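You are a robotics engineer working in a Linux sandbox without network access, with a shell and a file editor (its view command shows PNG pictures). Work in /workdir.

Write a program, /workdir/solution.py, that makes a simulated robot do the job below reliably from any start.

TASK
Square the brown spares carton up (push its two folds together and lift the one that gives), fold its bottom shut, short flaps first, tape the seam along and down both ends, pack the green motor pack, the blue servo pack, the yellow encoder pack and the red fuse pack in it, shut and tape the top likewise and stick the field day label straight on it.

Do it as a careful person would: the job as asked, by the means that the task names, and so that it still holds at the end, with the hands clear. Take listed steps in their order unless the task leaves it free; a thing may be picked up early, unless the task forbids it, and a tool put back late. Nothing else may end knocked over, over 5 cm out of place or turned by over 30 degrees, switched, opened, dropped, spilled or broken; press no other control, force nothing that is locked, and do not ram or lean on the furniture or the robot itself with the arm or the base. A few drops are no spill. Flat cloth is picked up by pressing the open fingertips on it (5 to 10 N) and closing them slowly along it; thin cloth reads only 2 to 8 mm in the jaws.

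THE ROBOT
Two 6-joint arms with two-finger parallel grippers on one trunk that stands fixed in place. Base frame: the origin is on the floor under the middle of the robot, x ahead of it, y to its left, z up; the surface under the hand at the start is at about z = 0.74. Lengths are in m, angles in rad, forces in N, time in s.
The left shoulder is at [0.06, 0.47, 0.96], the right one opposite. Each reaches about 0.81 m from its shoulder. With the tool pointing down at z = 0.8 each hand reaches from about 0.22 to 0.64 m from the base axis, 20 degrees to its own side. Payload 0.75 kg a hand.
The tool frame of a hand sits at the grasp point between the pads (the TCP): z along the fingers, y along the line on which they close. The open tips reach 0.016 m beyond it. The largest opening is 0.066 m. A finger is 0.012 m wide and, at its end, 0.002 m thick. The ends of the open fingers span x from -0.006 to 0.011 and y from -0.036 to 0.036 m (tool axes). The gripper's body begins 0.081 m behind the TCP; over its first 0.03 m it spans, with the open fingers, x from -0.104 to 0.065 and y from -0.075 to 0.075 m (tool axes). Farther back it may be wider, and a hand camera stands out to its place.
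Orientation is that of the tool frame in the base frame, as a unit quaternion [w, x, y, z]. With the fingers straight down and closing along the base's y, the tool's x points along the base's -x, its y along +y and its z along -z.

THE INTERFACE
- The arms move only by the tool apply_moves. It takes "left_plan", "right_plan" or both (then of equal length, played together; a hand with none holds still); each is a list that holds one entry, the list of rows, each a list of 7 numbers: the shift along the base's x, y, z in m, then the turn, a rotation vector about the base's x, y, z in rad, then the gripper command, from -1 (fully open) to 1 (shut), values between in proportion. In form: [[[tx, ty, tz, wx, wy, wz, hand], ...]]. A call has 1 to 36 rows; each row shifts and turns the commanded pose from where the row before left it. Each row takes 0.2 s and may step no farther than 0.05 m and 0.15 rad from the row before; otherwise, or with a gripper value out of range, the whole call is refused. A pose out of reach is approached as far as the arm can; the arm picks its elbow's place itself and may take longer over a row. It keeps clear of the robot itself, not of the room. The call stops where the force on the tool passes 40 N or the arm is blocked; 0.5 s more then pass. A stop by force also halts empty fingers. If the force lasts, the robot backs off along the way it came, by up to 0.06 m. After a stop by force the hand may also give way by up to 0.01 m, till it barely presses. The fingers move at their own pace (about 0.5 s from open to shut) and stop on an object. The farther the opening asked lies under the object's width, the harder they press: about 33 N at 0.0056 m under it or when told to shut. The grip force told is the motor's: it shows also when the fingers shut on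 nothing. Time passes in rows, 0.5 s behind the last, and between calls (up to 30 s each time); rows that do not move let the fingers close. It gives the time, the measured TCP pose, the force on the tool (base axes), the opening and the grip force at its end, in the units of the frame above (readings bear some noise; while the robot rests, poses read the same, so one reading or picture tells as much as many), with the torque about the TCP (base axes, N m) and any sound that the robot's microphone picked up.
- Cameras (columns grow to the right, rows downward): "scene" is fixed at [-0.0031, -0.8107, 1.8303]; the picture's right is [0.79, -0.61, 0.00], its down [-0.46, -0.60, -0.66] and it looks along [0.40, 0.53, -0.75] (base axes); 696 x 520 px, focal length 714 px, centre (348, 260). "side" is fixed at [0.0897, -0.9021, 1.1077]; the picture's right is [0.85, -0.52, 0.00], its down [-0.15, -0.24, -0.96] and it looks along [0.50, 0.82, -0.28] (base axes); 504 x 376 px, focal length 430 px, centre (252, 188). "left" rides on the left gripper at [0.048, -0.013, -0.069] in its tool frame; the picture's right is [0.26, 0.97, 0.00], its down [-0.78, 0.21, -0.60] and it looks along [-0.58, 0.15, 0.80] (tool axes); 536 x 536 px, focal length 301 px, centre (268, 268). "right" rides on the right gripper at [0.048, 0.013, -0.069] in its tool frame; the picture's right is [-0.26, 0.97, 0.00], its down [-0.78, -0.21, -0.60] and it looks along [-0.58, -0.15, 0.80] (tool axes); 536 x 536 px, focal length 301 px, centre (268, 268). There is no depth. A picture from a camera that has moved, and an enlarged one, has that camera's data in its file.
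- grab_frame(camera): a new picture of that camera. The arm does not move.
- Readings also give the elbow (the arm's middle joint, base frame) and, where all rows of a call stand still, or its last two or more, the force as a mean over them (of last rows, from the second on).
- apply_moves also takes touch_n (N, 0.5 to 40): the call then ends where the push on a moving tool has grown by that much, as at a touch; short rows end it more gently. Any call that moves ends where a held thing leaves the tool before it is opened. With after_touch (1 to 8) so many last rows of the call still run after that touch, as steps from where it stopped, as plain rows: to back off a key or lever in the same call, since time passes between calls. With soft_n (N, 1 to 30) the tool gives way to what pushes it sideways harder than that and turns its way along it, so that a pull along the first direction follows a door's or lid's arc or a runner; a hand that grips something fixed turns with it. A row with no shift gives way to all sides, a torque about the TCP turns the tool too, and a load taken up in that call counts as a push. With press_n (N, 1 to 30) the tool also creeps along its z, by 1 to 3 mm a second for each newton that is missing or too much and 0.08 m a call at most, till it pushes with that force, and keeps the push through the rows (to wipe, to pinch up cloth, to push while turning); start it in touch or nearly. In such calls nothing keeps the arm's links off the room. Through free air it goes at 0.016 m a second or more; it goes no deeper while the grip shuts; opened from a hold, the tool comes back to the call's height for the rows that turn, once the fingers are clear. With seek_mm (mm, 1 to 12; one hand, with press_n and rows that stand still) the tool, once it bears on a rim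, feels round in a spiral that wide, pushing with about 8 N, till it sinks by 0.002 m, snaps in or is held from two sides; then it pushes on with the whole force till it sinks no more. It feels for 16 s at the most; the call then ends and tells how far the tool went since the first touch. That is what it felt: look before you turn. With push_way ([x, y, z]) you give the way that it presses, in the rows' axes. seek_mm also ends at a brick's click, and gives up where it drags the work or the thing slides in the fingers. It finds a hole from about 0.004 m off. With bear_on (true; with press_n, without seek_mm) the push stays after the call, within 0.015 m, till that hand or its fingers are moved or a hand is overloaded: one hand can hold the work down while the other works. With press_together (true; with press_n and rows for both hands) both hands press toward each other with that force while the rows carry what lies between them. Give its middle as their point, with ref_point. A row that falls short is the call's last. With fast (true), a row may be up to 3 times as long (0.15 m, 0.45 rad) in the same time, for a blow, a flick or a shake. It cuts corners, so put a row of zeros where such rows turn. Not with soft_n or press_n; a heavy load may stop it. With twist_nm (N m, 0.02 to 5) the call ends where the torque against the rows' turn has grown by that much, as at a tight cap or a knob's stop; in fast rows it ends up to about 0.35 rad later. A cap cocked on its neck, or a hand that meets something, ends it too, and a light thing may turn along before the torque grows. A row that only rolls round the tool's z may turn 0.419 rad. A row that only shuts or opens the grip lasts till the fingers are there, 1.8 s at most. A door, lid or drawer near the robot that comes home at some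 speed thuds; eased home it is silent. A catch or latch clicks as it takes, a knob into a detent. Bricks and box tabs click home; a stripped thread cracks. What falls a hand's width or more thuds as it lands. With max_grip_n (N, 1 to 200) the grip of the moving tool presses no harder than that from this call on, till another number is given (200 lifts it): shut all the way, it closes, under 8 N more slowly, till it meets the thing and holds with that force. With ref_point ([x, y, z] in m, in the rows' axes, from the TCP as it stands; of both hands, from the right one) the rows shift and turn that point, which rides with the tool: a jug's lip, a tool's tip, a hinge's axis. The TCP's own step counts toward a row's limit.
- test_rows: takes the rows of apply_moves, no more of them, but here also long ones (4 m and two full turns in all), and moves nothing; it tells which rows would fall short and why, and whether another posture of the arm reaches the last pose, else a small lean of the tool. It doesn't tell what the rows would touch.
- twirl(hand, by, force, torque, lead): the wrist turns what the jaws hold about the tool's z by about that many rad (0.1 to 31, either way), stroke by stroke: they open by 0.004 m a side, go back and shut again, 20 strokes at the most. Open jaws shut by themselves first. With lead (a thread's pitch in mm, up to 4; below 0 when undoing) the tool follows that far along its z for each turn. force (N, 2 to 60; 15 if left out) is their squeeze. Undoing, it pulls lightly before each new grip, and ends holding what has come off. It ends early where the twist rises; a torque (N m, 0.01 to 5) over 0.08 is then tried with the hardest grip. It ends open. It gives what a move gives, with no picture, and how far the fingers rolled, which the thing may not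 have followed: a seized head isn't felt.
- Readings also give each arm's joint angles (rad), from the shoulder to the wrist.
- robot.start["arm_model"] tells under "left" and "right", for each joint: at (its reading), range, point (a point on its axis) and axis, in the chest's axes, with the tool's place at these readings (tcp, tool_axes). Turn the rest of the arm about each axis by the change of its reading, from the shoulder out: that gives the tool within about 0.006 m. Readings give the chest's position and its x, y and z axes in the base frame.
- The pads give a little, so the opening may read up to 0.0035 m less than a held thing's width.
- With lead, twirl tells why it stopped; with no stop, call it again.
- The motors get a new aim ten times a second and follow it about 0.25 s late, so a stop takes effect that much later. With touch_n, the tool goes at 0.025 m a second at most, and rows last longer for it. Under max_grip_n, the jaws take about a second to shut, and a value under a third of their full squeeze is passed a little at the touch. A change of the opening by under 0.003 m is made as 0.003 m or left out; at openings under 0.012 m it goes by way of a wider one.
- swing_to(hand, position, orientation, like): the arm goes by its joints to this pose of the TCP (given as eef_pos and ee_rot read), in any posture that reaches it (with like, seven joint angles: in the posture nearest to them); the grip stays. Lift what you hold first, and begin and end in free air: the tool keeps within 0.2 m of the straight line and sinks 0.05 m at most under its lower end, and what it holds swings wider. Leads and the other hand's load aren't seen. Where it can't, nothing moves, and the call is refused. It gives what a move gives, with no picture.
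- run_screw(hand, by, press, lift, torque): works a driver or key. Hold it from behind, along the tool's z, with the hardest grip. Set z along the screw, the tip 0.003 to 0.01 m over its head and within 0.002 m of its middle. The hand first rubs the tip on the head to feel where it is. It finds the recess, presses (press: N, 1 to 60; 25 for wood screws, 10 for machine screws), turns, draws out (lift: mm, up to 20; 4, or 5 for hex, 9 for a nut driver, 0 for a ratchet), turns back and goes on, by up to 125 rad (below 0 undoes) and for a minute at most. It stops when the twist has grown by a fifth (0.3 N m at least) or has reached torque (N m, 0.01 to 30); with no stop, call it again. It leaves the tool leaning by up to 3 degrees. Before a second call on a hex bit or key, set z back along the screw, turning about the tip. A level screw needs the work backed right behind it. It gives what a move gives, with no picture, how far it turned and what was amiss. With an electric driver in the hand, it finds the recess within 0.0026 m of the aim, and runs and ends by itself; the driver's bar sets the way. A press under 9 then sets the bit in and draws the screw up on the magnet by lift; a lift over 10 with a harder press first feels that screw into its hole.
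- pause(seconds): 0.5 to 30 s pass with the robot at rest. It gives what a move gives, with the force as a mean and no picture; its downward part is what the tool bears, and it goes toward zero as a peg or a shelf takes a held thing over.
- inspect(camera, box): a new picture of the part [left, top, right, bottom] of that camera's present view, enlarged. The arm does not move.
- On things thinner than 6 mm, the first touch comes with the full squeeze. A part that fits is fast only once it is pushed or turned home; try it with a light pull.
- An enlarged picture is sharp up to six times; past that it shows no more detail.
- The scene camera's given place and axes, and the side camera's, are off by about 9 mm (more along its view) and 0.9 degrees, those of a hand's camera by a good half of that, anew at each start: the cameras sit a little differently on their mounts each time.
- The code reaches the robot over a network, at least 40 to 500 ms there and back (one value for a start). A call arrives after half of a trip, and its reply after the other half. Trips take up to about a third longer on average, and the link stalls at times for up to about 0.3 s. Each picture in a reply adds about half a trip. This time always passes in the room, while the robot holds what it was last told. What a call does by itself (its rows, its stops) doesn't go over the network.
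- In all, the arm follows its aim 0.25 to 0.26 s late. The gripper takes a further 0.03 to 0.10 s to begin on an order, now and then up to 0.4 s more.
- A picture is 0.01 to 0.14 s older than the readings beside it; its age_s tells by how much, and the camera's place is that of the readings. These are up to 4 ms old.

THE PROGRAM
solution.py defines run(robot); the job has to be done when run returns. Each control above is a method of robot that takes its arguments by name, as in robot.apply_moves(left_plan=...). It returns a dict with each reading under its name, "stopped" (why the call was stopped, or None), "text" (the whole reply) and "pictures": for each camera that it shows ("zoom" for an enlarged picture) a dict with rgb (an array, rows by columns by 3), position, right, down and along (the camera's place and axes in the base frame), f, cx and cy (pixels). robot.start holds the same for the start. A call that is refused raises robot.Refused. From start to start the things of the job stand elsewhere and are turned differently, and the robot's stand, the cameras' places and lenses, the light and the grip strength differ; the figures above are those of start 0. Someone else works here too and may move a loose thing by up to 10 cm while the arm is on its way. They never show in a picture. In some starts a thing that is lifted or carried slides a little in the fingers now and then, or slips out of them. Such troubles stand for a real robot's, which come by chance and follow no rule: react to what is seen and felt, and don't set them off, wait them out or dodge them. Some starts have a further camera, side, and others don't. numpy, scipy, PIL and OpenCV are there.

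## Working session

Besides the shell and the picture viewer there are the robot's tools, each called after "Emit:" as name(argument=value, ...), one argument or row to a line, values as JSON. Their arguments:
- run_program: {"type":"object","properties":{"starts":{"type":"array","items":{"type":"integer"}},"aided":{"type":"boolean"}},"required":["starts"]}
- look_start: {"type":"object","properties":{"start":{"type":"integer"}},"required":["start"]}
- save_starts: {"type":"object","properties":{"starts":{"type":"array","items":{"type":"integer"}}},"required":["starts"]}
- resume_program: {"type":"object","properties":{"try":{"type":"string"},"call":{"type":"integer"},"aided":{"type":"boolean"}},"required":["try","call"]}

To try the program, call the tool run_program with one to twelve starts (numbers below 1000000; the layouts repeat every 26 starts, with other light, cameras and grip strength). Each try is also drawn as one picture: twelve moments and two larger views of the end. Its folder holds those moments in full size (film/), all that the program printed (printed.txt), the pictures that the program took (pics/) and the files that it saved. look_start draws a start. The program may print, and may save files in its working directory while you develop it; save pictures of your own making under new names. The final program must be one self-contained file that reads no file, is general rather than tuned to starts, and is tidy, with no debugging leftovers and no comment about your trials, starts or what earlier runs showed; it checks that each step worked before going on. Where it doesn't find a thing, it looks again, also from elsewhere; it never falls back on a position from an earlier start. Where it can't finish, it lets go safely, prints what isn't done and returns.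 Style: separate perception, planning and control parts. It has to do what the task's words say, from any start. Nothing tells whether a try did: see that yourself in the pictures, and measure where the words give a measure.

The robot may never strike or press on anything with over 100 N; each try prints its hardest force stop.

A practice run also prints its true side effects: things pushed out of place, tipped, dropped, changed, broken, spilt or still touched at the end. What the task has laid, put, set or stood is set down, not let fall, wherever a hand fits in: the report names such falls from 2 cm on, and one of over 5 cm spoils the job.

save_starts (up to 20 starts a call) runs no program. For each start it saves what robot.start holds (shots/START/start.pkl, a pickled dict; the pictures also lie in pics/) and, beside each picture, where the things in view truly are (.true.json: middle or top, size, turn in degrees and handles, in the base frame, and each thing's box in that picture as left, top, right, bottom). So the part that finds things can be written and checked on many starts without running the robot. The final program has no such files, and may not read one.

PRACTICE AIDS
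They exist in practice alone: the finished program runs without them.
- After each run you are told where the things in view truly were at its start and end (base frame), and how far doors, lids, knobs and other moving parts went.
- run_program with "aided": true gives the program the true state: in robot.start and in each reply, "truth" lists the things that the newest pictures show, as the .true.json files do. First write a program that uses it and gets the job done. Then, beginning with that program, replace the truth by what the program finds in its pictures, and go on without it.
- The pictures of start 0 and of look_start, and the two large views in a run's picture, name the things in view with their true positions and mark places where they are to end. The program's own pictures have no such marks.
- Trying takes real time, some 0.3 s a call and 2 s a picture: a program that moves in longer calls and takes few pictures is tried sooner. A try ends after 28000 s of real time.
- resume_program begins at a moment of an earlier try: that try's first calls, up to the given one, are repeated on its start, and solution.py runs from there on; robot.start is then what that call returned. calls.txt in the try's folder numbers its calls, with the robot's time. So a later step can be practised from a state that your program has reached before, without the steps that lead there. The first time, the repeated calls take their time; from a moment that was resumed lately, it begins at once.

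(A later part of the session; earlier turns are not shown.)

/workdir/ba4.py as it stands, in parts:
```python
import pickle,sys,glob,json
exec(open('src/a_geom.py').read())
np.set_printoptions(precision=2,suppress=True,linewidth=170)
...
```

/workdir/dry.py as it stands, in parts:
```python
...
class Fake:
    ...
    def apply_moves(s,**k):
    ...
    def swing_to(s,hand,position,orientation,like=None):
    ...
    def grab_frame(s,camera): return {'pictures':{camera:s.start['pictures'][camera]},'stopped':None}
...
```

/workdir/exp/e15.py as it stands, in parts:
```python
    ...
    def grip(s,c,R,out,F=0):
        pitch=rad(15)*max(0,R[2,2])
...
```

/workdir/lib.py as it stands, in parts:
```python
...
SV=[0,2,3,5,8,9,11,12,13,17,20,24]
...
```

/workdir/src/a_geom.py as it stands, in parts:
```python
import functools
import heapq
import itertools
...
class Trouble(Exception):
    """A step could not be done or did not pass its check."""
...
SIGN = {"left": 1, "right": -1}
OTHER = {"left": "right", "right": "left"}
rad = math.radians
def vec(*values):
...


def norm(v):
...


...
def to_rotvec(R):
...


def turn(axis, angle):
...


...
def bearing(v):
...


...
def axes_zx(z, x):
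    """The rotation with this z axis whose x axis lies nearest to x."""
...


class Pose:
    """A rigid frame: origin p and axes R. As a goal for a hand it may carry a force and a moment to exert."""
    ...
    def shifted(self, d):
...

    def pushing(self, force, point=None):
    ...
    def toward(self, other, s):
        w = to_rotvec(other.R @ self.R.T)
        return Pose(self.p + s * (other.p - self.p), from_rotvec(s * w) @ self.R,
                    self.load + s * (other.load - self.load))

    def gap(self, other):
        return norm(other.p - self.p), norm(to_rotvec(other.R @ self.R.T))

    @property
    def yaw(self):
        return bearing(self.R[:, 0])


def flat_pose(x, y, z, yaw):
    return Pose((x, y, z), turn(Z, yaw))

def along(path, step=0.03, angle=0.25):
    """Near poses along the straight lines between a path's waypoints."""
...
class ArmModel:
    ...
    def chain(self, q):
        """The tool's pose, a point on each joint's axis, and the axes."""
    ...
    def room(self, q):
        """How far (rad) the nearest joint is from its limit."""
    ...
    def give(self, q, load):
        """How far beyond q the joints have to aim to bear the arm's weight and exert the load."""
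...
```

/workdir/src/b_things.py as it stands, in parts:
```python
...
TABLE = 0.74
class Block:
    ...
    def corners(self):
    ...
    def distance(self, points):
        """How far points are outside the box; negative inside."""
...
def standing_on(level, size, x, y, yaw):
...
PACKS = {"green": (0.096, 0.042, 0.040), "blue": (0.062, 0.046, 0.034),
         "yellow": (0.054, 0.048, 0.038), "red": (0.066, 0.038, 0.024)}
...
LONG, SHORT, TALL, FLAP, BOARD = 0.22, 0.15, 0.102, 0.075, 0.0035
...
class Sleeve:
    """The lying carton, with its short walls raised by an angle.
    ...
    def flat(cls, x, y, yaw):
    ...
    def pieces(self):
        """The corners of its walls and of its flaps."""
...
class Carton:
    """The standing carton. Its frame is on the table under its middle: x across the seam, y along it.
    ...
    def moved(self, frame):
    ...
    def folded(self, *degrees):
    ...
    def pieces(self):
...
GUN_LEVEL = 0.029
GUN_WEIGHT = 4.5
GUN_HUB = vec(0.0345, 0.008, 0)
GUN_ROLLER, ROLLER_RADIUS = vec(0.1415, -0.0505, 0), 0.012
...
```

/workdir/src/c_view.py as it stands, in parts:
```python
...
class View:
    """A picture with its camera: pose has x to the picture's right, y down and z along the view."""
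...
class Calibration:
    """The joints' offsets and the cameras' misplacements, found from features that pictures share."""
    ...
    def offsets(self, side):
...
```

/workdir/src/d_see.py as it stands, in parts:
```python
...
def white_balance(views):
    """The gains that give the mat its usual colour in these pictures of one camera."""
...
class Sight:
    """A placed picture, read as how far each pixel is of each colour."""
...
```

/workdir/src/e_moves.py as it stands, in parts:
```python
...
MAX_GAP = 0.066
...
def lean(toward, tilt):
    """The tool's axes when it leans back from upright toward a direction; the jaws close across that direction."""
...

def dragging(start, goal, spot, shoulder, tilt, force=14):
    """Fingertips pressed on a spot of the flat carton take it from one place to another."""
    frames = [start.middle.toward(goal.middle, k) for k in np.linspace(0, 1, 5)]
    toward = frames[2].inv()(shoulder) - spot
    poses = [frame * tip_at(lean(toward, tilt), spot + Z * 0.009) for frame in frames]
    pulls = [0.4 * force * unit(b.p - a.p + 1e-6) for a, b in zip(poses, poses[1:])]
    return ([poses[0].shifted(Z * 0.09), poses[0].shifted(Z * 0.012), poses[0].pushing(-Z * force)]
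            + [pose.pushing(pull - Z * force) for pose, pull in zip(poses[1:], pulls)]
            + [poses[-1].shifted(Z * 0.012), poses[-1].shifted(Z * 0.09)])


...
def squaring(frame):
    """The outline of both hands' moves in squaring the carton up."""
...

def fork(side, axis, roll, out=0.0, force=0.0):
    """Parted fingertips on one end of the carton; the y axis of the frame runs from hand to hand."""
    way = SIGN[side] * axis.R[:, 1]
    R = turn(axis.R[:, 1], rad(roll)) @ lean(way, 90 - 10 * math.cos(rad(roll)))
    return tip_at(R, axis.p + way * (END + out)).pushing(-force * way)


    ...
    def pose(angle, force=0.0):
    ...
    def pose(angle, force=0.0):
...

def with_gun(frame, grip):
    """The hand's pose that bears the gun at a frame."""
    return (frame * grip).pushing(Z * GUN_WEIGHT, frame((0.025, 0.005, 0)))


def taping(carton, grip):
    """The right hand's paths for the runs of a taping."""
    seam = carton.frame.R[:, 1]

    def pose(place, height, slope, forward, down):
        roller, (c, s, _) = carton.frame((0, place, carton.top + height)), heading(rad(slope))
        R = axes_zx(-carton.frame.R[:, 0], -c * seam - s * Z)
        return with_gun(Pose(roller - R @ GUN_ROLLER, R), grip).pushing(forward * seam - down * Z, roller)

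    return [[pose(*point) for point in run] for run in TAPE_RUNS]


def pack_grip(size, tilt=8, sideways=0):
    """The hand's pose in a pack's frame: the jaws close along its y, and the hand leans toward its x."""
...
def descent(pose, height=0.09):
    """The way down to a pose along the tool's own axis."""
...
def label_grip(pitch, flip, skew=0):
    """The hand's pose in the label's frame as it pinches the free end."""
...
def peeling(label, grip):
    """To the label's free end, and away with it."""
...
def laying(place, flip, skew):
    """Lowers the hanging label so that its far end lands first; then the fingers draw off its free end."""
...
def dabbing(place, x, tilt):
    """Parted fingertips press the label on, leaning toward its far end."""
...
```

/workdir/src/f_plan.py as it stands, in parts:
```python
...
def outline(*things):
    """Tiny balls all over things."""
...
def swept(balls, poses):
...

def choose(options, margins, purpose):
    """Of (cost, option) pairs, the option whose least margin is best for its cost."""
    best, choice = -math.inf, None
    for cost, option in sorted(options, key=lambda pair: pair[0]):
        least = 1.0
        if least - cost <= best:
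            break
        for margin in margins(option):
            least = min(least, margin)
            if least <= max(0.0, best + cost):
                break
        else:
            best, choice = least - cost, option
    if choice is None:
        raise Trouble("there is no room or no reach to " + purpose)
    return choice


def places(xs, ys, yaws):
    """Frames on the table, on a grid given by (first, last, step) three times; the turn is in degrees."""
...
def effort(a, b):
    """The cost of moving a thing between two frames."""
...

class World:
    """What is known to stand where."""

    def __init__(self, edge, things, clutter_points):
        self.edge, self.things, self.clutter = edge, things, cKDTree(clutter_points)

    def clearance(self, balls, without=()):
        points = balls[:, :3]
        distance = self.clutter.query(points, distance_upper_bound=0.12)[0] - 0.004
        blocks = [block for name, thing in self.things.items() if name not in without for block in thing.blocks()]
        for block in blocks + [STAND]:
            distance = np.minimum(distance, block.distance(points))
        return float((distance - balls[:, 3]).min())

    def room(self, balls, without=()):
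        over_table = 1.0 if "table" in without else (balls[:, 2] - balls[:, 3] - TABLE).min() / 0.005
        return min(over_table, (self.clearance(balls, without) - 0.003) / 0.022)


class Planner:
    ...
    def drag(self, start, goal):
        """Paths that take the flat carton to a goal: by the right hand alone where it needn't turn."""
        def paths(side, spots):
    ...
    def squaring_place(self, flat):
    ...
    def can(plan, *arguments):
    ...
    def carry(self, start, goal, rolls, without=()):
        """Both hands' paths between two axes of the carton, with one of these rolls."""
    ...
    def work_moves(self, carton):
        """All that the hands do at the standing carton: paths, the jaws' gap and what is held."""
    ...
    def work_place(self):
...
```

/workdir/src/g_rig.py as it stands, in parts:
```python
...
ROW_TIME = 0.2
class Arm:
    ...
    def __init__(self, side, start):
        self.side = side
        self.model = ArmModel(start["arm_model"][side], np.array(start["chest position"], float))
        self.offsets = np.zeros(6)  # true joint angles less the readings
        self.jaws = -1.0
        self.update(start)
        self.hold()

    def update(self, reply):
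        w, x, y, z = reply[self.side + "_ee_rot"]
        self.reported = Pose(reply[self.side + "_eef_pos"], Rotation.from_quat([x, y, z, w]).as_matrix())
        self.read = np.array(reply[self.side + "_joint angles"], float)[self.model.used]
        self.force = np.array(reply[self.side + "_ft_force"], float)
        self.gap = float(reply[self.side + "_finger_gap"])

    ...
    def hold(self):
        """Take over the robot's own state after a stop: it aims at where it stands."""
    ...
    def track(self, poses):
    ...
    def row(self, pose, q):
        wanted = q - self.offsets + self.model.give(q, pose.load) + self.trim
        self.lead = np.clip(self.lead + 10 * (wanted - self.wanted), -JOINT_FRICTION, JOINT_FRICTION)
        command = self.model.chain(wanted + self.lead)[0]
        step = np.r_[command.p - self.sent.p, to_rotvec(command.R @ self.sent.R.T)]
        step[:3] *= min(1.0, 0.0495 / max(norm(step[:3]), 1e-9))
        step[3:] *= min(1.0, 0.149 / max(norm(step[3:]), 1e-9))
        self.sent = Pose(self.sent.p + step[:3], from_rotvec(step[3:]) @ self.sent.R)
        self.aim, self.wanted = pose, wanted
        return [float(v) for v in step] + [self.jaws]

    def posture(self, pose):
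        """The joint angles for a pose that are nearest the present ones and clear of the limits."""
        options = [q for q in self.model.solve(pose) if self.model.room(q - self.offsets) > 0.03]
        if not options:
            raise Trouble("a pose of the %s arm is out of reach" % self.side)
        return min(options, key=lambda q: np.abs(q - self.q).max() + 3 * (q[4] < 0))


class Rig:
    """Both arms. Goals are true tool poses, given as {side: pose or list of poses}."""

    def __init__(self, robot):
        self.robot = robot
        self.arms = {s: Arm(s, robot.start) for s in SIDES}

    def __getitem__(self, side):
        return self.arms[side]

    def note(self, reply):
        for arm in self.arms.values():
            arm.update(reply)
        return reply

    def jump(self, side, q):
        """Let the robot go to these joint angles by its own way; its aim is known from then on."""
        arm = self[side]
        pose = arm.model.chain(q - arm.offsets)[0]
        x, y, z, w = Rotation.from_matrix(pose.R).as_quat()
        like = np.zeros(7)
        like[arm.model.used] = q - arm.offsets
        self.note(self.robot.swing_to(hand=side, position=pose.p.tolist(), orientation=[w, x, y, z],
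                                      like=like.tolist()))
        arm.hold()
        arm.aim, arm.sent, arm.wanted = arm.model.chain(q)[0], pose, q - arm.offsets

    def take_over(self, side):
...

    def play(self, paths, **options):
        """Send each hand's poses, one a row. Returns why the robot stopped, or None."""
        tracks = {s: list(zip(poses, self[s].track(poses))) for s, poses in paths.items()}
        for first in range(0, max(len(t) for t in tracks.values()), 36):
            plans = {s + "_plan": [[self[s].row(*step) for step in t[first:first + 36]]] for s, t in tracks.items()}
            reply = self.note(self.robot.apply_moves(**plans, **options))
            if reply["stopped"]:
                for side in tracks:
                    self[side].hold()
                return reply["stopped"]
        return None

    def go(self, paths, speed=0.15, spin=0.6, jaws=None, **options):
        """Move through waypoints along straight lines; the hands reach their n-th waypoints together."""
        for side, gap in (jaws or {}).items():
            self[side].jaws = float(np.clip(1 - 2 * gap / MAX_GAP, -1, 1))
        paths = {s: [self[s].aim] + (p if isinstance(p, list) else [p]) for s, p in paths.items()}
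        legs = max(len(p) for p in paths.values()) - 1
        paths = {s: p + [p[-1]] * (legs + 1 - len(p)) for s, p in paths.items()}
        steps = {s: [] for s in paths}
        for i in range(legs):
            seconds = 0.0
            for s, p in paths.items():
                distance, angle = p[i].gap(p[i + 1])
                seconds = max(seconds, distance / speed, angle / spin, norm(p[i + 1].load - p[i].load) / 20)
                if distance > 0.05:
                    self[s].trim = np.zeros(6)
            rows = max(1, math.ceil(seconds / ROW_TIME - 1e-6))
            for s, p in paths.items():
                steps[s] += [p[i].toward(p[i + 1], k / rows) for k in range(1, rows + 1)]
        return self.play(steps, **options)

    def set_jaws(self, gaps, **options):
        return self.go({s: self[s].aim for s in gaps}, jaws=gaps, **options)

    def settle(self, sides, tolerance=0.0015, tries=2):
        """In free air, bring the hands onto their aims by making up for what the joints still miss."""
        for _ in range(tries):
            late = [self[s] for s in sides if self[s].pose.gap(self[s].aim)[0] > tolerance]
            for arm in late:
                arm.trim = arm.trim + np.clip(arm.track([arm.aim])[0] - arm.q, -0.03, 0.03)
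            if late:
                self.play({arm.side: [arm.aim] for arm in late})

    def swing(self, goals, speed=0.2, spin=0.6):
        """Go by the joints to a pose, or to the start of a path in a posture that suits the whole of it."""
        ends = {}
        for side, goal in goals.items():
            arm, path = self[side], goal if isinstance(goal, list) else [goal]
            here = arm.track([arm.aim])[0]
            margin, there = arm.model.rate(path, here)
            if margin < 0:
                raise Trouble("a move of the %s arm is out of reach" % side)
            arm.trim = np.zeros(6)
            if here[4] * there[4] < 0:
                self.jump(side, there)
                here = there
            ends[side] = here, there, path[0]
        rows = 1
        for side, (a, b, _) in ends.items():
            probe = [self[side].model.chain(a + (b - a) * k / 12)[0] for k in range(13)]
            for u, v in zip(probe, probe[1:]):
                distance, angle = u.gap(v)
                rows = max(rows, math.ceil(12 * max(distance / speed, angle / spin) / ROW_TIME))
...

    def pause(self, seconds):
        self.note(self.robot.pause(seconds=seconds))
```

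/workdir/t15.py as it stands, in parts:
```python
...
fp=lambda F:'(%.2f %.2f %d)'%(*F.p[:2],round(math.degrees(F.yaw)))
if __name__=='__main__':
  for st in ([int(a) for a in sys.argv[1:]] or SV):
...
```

```bash
cd /workdir; python3 - <<'EOF'
s=open('src/e_moves.py').read()
old=s[s.index('def with_gun('):s.index('def taping(')]
s=s.replace(old,'')
s=s.replace("return with_gun(Pose(roller - R @ GUN_ROLLER, R), grip).pushing(","return (Pose(roller - R @ GUN_ROLLER, R) * grip).pushing(")
open('src/e_moves.py','w').write(s)

s=open('src/b_things.py').read().replace("GUN_WEIGHT = 4.5\n","GUN_WEIGHT, GUN_BALANCE = 4.5, vec(0.025, 0.005, 0)\n"); open('src/b_things.py','w').write(s)

s=open('src/g_rig.py').read()
s=s.replace('''        self.jaws = -1.0
        self.update''','''        self.jaws = -1.0
        self.weight, self.balance = 0.0, np.zeros(3)  # of what it holds, in the tool frame
        self.update''')
s=s.replace('''        wanted = q - self.offsets + self.model.give(q, pose.load) + self.trim''','''        load = pose.pushing(Z * self.weight, pose(self.balance)).load
        wanted = q - self.offsets + self.model.give(q, load) + self.trim''')
old=s[s.index('\n    def posture('):s.index('class Rig:')]
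s=s.replace(old,'''
    @property
    def aimed(self):
        return self.track([self.aim])[0]


''')
s=s.replace('''        self.note(self.robot.swing_to(hand=side, position=pose.p.tolist(), orientation=[w, x, y, z],
                                      like=like.tolist()))
        arm.hold()
        arm.aim''','''        reply = self.note(self.robot.swing_to(hand=side, position=pose.p.tolist(), orientation=[w, x, y, z],
                                              like=like.tolist()))
        arm.hold()
        if reply["stopped"]:
            raise Trouble(reply["stopped"])
        arm.aim''')
s=s.replace('''        """Send each hand's poses, one a row. Returns why the robot stopped, or None."""''','''        """Send each hand's poses, one a row."""''')
s=s.replace('''                return reply["stopped"]
        return None
''','''                raise Trouble(reply["stopped"])
''')
s=s.replace("    def play(self, paths, **options):","    def play(self, paths):").replace("self.robot.apply_moves(**plans, **options)","self.robot.apply_moves(**plans)")
s=s.replace("spin=0.6, jaws=None, **options):","spin=0.6):").replace('''        for side, gap in (jaws or {}).items():
            self[side].jaws = float(np.clip(1 - 2 * gap / MAX_GAP, -1, 1))
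''','').replace("        return self.play(steps, **options)","        self.play(steps)")
s=s.replace('''    def set_jaws(self, gaps, **options):
        return self.go({s: self[s].aim for s in gaps}, jaws=gaps, **options)
''','''    def set_jaws(self, side, gap):
        jaws = float(np.clip(1 - 2 * gap / MAX_GAP, -1, 1))
        if jaws != self[side].jaws:
            self[side].jaws = jaws
            self.play({side: [self[side].aim]})
''')
s=s.replace("np.clip(arm.track([arm.aim])[0] - arm.q, -0.03, 0.03)","np.clip(arm.aimed - arm.q, -0.03, 0.03)")
old=s[s.index('    def swing('):s.index('    def pause(')]
new='''    def swing(self, goals, speed=0.22, spin=0.7):
        """Go to joint angles. A wrist that has to bend the other way is left to the robot's own planner."""
        starts, rows = {}, 0
        for side, goal in goals.items():
            arm = self[side]
            arm.trim = np.zeros(6)
            if arm.aimed[4] * goal[4] < 0:
                self.jump(side, goal)
            starts[side] = arm.aimed
            probe = [arm.model.chain(q)[0] for q in np.linspace(starts[side], goal, 13)]
            seconds = 12 * max(max(np.divide(a.gap(b), (speed, spin))) for a, b in zip(probe, probe[1:]))
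            rows = max(rows, math.ceil(seconds / ROW_TIME - 0.01))
        if rows:
            self.play({s: [self[s].model.chain(q)[0] for q in np.linspace(starts[s], goals[s], rows + 1)[1:]] for s in goals})

'''
s=s.replace(old,new)
s=s.replace('''        self.gap = float(reply[self.side + "_finger_gap"])''','''        self.gap = float(reply[self.side + "_finger_gap"])''')
s=s.replace('''    def note(self, reply):
''','''    def note(self, reply):
        self.heard += [line for line in reply["text"].splitlines() if line.startswith("heard")]
''').replace('''for s in SIDES}

    def __getitem__''','''for s in SIDES}
        self.heard = []

    def __getitem__''')
s+='''

class Eyes:
    """Takes pictures and places them with the calibration."""

    def __init__(self, robot, rig):
        self.robot, self.rig = robot, rig
        self.calibration = Calibration({side: rig[side].model for side in SIDES})
        self.gains = {}

    def view(self, camera):
        return View(self.robot.grab_frame(camera=camera)["pictures"][camera], camera, self.rig.arms.get(camera))

    def read(self, view):
        return Sight(self.calibration.place(view), self.gains[view.camera])

    def sight(self, camera):
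        return self.read(self.view(camera))

    def calibrate(self, views):
        if self.calibration.fit(views) > 0.003:
            raise Trouble("the pictures don't agree well enough to calibrate the arms")
        for camera in Calibration.CAMERAS:
            self.gains[camera] = white_balance([view for view in views if view.camera == camera])
        for side in SIDES:
            self.rig[side].offsets = self.calibration.offsets(side)
            self.rig.take_over(side)
        return [self.read(view) for view in views]
'''
open('src/g_rig.py','w').write(s)

s=open('src/e_moves.py').read()
s=s.replace('''def dragging(''','''# For the left hand (the right one mirrors it): its place, the point of the table that it points at, and its roll.
SURVEY = (((0.36, 0.34, 1.08), (0.38, 0.33), 0), ((0.25, 0.35, 1.05), (0.45, 0.3), -30),
          ((0.3, 0.2, 1.15), (0.58, 0), 0), ((0.36, 0.14, 1.12), (0.42, -0.12), 0),
          ((0.4, 0.18, 1.1), (0.4, 0.14), 0), ((0.5, 0.22, 0.98), (0.56, 0.08), 0),
          ((0.5, 0.32, 1.0), (0.42, 0.12), -70), ((0.42, 0.12, 0.95), (0.44, 0.05), -110),
          ((0.34, 0.13, 0.97), (0.5, 0.16), -60), ((0.28, 0.28, 0.96), (0.44, 0.15), 70),
          ((0.44, 0.15, 1.0), (0.38, 0.1), 100), ((0.46, 0.4, 1.04), (0.45, 0.2), 120),
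          ((0.36, 0.55, 1.08), (0.44, 0.58), 20), ((0.45, 0.58, 1.06), (0.45, 0.6), -60))


def surveying(side, shoulder):
    """Poses from which a hand's camera sees the table from many sides; the two hands keep out of each other's way."""
    poses, mirror = [], vec(1, SIGN[side], 1)
    for place, target, roll in SURVEY[::SIGN[side]]:
        way = mirror * (vec(*target, TABLE) - place)
        poses.append(Pose(mirror * place, turn(way, SIGN[side] * rad(roll))
                          @ axes_zx(way, (shoulder - mirror * place) * (1, 1, 0))))
    return poses


def dragging(''')
open('src/e_moves.py','w').write(s)

s=open('src/f_plan.py').read()
s=s.replace('''    def clearance(self, balls''','''    def but(self, name, thing):
        """The world as it would be with a thing elsewhere."""
        other = copy.copy(self)
        other.things = {**self.things, name: thing}
        return other

    def clearance(self, balls''')
s=s.replace("class World:",'''Grasp = collections.namedtuple("Grasp", "side block grip gap")


class World:''')
s+='''
    def traffic(self, way, work):
        """Low balls that cover what the carton and the hands sweep through in the whole job."""
        lying = way[-1]
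        upright = Carton(work, False, np.radians((0, 0, -108, -108)))
        moves = [(self.drag(a, b), 0.03, None) for a, b in zip(way, way[1:])] + [(squaring(lying.frame), 0, None)]
        moves += [*self.work_moves(Carton(work, True, (0, 0, 0, 0))), *self.work_moves(upright.folded(0, 0, 0, 0))]
        for axis in [clamp_axis(upright)] + [clamp_axis(Sleeve(lying.frame * Pose(x * X), rad(90))) for x in (0, -0.04)]:
            moves.append(({side: [fork(side, axis, roll, 0.03) for roll in (0, 180)] for side in SIDES}, 0.045, None))
        balls = np.concatenate(
            [self.balls(side, along(path), gap, held) for paths, gap, held in moves for side, path in paths.items()]
            + [swept(outline(Sleeve.flat(0, 0, 0)) - (0, 0, TABLE, 0), along([flat.middle for flat in way], 0.02, 0.1)),
               outline(upright, *(Sleeve(lying.frame * Pose(x * X), rad(135)) for x in (0, -0.04)))])
        return balls[balls[:, 2] - balls[:, 3] < TABLE + 0.07]

    # ---- the packs

    def grasp_margins(self, name, grasp):
        return self.margins({grasp.side: descent(grasp.block.pose * grasp.grip)}, grasp.gap, (name,))

    def grasp(self, name, side, block, stowing=False):
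        """The best way for a hand to take a pack; one that it is to put into the carton it has to hold straight."""
        tilts = itertools.product((8, 0, 16), (0,)) if stowing else itertools.product((8, 0, 16, 24, 32), (0, 10, -10, 20, -20))
        options = [(0.012 * abs(tilt - 8) + 0.03 * abs(sideways) + 20 * (0.026 - play + spun.size[1] - min(block.size[:2])),
                    Grasp(side, spun, pack_grip(spun.size, tilt, sideways), min(spun.size[1] + play, MAX_GAP)))
                   for tilt, sideways in tilts for spun in map(block.spun, range(4)) for play in (0.026, 0.018, 0.011)
                   if spun.size[1] < (min(block.size[:2]) + 0.001 if stowing else 0.056)]
        return choose(options, lambda grasp: self.grasp_margins(name, grasp), "take the %s pack" % name)

    def spot(self, name, grasp, suits, costs):
        """Where a grasped pack is best put down: a free place that suits."""
        shoulder = self.models[grasp.side].shoulder

        def margins(block):
            yield (block.corners()[:, 0].min() - self.world.edge) / 0.02
            yield (self.world.clearance(outline(block), (name,)) - 0.01) / 0.035
            yield from suits(block)
            yield from self.grasp_margins(name, grasp._replace(block=block))

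        return choose([(costs(place.p) + 0.002 * abs(aside),
                        standing_on(TABLE, grasp.block.size, *place.p[:2], bearing(shoulder - place.p) + rad(aside)))
                       for place in places((0.28, 0.58, 0.02), (-0.12, 0.46, 0.02), (0, 0, 1))
                       for aside in (0, 45, -45, 90, -90)], margins, "put the %s pack down" % name)

    def handing_over(self, name, side):
        """A grasp and a place by which a hand brings a pack into the other hand's reach."""
        grasp, taker = self.grasp(name, side, self.world.things[name]), OTHER[side]

        def suits(block):
            yield (0.64 - norm((block.pose.p - self.models[taker].shoulder)[:2])) / 0.04
            yield max(min(self.grasp_margins(name, Grasp(taker, spun, pack_grip(spun.size), MAX_GAP)))
                      for spun in map(block.spun, range(4)) if spun.size[1] <= spun.size[0])

        return grasp, self.spot(name, grasp, suits, lambda point: norm(point[:2] - (0.36, 0.02)))

    def parking(self, name, traffic):
        """A grasp and a place that bring a pack out of the traffic, or into the left hand's reach for that."""
        block = self.world.things[name]
        if not self.can(self.grasp, name, "left", block):
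            return self.handing_over(name, "right")
        grasp = self.grasp(name, "left", block)
        return grasp, self.spot(name, grasp, lambda spot: [(in_traffic(spot, traffic) - 0.015) / 0.02],
                                lambda point: 1.5 * norm(point[:2] - block.pose.p[:2]))

    # ---- the label

    def labelling(self):
        """The hand that takes the label, its grip as flip and skew, the label's place and the other hand's lean."""
        carton, label = self.world.things["carton"], self.world.things["feeder"].frame

        def margins(option):
            side, flip, skew, place, tilt = option
            yield from self.margins({side: sum(peeling(label, label_grip(20, flip, skew)), [])}, 0.03, ("feeder",))
            yield from self.margins({side: sum(laying(place, flip, skew), [])}, 0.01, ("carton",))
            yield from self.margins({OTHER[side]: dabbing(place, 0.031, tilt) + dabbing(place, -0.033, tilt)}, 0.03, ("carton",))

        option = choose([(0.02 * abs(skew) + 0.005 * (tilt - 25),
                          (side, flip, skew, carton.frame * flat_pose(-0.032, 0, carton.top, -SIGN[side] * math.pi / 2), tilt))
                         for side in SIDES for flip in (1, -1) for skew in (0, 15, -15) for tilt in (25, 40, 55)],
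                        margins, "take the label and stick it on")
        return min(margins(option)) - 0.02 * abs(option[2]), option

    def labelling_place(self):
        """Where the shut carton has to stand for the label to be taken and stuck on."""
        carton = self.world.things["carton"]

        def margins(moved):
            if moved is not carton:
                yield (moved.pieces()[0][:, 0].min() - self.world.edge + 0.01) / 0.03
                frames = along([carton.frame, moved.frame])
                yield self.world.room(outline(*map(carton.moved, frames)), ("carton", "table")) + 0.2
            planner = Planner(self.models, self.world.but("carton", moved))
            yield planner.labelling()[0] if self.can(planner.labelling) else -1.0
            if moved is not carton:
                move = clamp_axis(carton), clamp_axis(moved), (0,)
                yield self.carry(*move)[0] if self.can(self.carry, *move) else -1.0

        return choose([(-0.5, carton)] + [(effort(carton.frame, place), carton.moved(place)) for place in
                                          places((0.33, 0.45, 0.03), (-0.34, 0.18, 0.04), (-15, 45, 15))],
                      margins, "take the label and stick it on")
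'''
s=s.replace('''def choose(options''','''def in_traffic(block, balls):
    """How far a block is from the nearest of the balls."""
    return float((block.distance(balls[:, :3]) - balls[:, 3]).min())


def choose(options''').replace("in_traffic","distance_from")
open('src/f_plan.py','w').write(s)
s=open('src/a_geom.py').read().replace("import functools\n","import collections\nimport copy\nimport functools\n",1); open('src/a_geom.py','w').write(s)
s=open('src/e_moves.py').read()
s=s.replace('''def fork(side''','''def clamp_axis(carton):
    """The line on which both hands hold the carton between them: the y axis of this frame."""
    if isinstance(carton, Sleeve):
        return carton.middle * flat_pose(0, 0, carton.rise[2] / 2 + BOARD, math.pi / 2)
    return carton.frame.shifted(Z * (0.095 if carton.inverted else 0.084))


def fork(side''')
open('src/e_moves.py','w').write(s)
EOF
cat > t17.py <<'EOF'
exec(open('t15.py').read().replace("__name__=='__main__'","0"))
for st in ([int(a) for a in sys.argv[1:]] or SV):
    P=planner(st); T=P.world.things; t=time.time(); o='%d '%st
    try:
        W=P.work_place(); f=T['carton']; g=P.squaring_place(f); tr=P.traffic([f]+P.way(f,g),W)
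        for _ in range(8):
            todo=[n for n in PACKS if distance_from(T[n],tr)<0.01]
            if not todo: break
            n=next((n for n in todo if P.can(P.parking,n,tr)),None)
            if n is None: o+=' STUCK'+str(todo); P.parking(todo[0],tr)
            gr,b=P.parking(n,tr); o+=' %s%s%s>%s t%.0f m%.1f'%(n[0],gr.side[0].upper(),fp(T[n].pose)[:11].replace('0.','.'),fp(b.pose)[:11].replace('0.','.'),math.degrees(math.acos(-gr.grip.R[2,2])),min(P.grasp_margins(n,gr))); T[n]=b
        o+=' |%.0fs '%(time.time()-t); t=time.time(); T['carton']=Carton(W,False,np.radians((0,0,-60,-60)))
        for n in PACKS:
            if P.can(P.grasp,n,'right',T[n],True): o+=' %s direct'%n[0]
            else:
                gr,b=P.handing_over(n,'left'); o+=' %s%s'%(n[0],fp(b.pose).replace('0.','.'))
            del T[n]
        o+=' |%.0fs '%(time.time()-t); t=time.time(); T['carton']=Carton(W,False,np.radians((90,)*4))
        c=P.labelling_place(); o+=' label %s at %s'%(fp(T['feeder'].frame),'W' if c is T['carton'] else fp(c.frame)); T['carton']=c; m,op=P.labelling(); o+=' %.1f %s %s %s %s %.0fs'%(m,*op[:3],op[4],time.time()-t)
    except Trouble as e: o+=' !!'+str(e)
    print(o,flush=True)
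EOF
(python3 t17.py 0 2 3 5 8 9 > /tmp/a & python3 t17.py 11 12 13 17 20 24 > /tmp/b; wait); cat /tmp/a /tmp/b
```

```text
0  gL(.37 -.04>(.42 .30  t16 m1.2 bL(.52 -.03>(.50 .42  t31 m0.3 rL(.37 .07 >(.36 .42  t8 m1.4 |5s  g(.34 .04 78) b(.34 .04 78) y(.34 .04 78) r(.34 .04 78) |2s  label (0.58 0.08 -2) at W 0.4 left -1 -15 25 1s
2  gL(.45 .06 >(.36 .34  t8 m1.1 bL(.49 .18 >(.56 .18  t8 m0.3 rL(.37 .21 >(.46 .40  t8 m1.6 |3s  g(.34 .04 78) b(.34 .04 78) y(.34 .04 78) r(.34 .04 78) |2s  label (0.61 0.05 35) at (0.39 0.18 15) 0.6 right -1 0 25 9s
3  gL(.45 -.07>(.44 .24  t33 m0.5 bL(.47 .02 >(.54 .34  t24 m1.2 yL(.35 .16 >(.32 .22  t8 m0.9 rL(.36 .00 >(.44 .14  t8 m1.1 |10s  g(.32 .06 77) b(.32 .04 76) y(.32 .04 76) r(.32 .04 76) |2s  label (0.57 0.00 14) at (0.36 0.18 0) 0.9 right 1 0 25 12s
5  gL(.36 -.11>(.42 .26  t25 m0.5 bL(.39 -.01>(.48 .34  t16 m1.1 yL(.46 .11 >(.38 .38  t8 m1.5 rL(.35 .14 >(.58 .40  t8 m1.6 |5s  g(.34 .04 78) b(.34 .04 78) y(.34 .04 78) r(.34 .04 78) |1s  label (0.63 -0.15 4) at (0.42 0.02 15) 0.7 right 1 15 25 8s
8  gL(.33 .03 >(.36 .26  t8 m1.6 yL(.42 -.12>(.44 .34  t33 m0.2 rL(.41 .11 >(.54 .38  t8 m1.6 |15s  g(.32 .04 76) !!there is no room or no reach to take the blue pack
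9  gL(.34 .02 >(.42 .22  t8 m1.0 bR(.45 -.12>(.38 .02  t8 m0.2 bL(.38 .02 >(.48 .30  t8 m1.2 yL(.34 -.09>(.34 .34  t24 m1.2 rL(.37 .14 >(.44 .42  t8 m0.9 |6s  g(.34 .04 78) b(.34 .04 78) y(.34 .04 78) r(.34 .04 78) |1s  !!there is no room or no reach to take the label and stick it on
11  gL(.44 .05 >(.44 .38  t8 m1.2 bL(.38 .18 >(.50 .46  t8 m1.6 yL(.45 .28 >(.48 .28  t8 m1.2 rL(.51 .14 >(.58 .18  t16 m1.0 |9s  g(.34 .04 78) b(.34 .04 78) y(.34 .04 78) r(.34 .04 78) |2s  label (0.59 0.08 2) at W 0.4 left -1 -15 25 2s
12  gL(.37 .07 >(.36 .30  t8 m0.5 bL(.50 .07 >(.44 .38  t16 m1.2 yL(.37 .15 >(.34 .42  t8 m2.4 |5s  g(.34 .04 78) b(.34 .04 78) y(.34 .04 78) !!there is no room or no reach to take the red pack
13  gL(.36 .00 >(.44 .24  t8 m1.4 bL(.35 -.11>(.50 .32  t31 m1.0 yL(.38 .15 >(.38 .36  t8 m2.1 rL(.47 .02 >(.58 .40  t24 m0.9 |10s  g(.34 .04 78) b(.34 .04 78) y(.34 .04 78) r(.34 .04 78) |2s  label (0.60 -0.01 17) at (0.39 0.14 15) 0.5 right 1 0 25 9s
17  gL(.36 .01 >(.36 .28  t8 m1.5 bL(.48 -.05>(.48 .30  t32 m0.6 yL(.32 .11 >(.34 .40  t8 m2.0 rL(.48 .17 >(.46 .20  t13 m0.4 |9s  g(.34 .04 78) b(.34 .04 78) y(.34 .04 78) r(.34 .04 78) |1s  label (0.61 -0.10 -2) at (0.42 0.10 15) 0.6 right 1 0 25 9s
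20  gL(.46 .16 >(.48 .20  t8 m1.6 bL(.45 .02 >(.40 .32  t13 m1.0 yL(.35 .01 >(.48 .40  t8 m1.5 rL(.34 .22 >(.36 .44  t8 m1.5 |5s  g(.34 .04 78) b(.34 .04 78) y(.34 .04 78) r(.32 .06 77) |4s  label (0.55 0.03 3) at (0.45 -0.18 15) 0.7 left -1 0 25 7s
24  gL(.38 .03 >(.38 .30  t0 m0.8 bL(.46 .08 >(.46 .38  t0 m0.9 yL(.45 .17 >(.48 .22  t8 m1.2 rL(.34 .15 >(.36 .46  t8 m1.6 |16s  g(.34 .04 78) b(.34 .04 78) y(.34 .04 78) r(.34 .04 78) |2s  label (0.60 0.07 18) at (0.42 -0.18 30) 0.3 left -1 -15 25 7s
```

```bash
cd /workdir; cat > t18.py <<'EOF'
exec(open('t15.py').read().replace("__name__=='__main__'","0"))
for st,n in ((8,'blue'),(12,'red')):
    P=planner(st); T=P.world.things
    for side in SIDES:
        try:
            gr=P.grasp(n,side,T[n]); print(st,side,gr.gap,np.degrees(to_rotvec(gr.grip.R@lean(X,0).T)).round(),list(P.grasp_margins(n,gr)))
        except Trouble as e: print(st,side,e)
P=planner(0); T=P.world.things
for n in PACKS: del T[n]
for W in ((0.42,-0.16,30),(0.40,-0.18,30),(0.37,-0.18,30),(0.45,-0.16,30)):
  W=flat_pose(*W[:2],TABLE,rad(W[2])); o=fp(W)
  for y1 in (0,10,20,30):
    W1=flat_pose(*W.p[:2],TABLE,rad(y1))
    try: m,p=P.carry(clamp_axis(Carton(W,True,(0,)*4)),clamp_axis(Carton(W1,False,(0,)*4)),(180,-180)); o+=' f2 %d:%.2f'%(y1,m)
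    except Trouble: o+=' f2 %d:X'%y1
  for S in ((0.40,-0.22,-84),(0.44,-0.14,-74),(0.40,-0.28,-80),(0.4,-0.18,-97),(0.34,-0.22,-85)):
    L=Sleeve(Sleeve.flat(*S[:2],rad(S[2])).frame*Pose(-0.02*X),rad(90))
    try: m,p=P.carry(clamp_axis(L),W.shifted(Z*0.126),(90,)); o+=' f1:%.2f'%(m)
    except Trouble: o+=' f1:X'
  print(o)
EOF
python3 t18.py
```

```text
8 left there is no room or no reach to take the blue pack
8 right 0.066 [ 0. 32.  0.] [1.1618492559250484, 1.5415766189243132]
12 left there is no room or no reach to take the red pack
12 right there is no room or no reach to take the red pack
(0.42 -0.16 30) f2 0:0.27 f2 10:0.27 f2 20:0.37 f2 30:0.32 f1:0.38 f1:0.38 f1:0.38 f1:0.38 f1:0.38
(0.40 -0.18 30) f2 0:0.46 f2 10:0.46 f2 20:0.46 f2 30:0.42 f1:0.32 f1:0.32 f1:0.32 f1:0.32 f1:0.32
(0.37 -0.18 30) f2 0:X f2 10:X f2 20:X f2 30:X f1:0.41 f1:0.41 f1:0.41 f1:0.41 f1:0.41
(0.45 -0.16 30) f2 0:X f2 10:X f2 20:X f2 30:X f1:X f1:X f1:X f1:X f1:X
```

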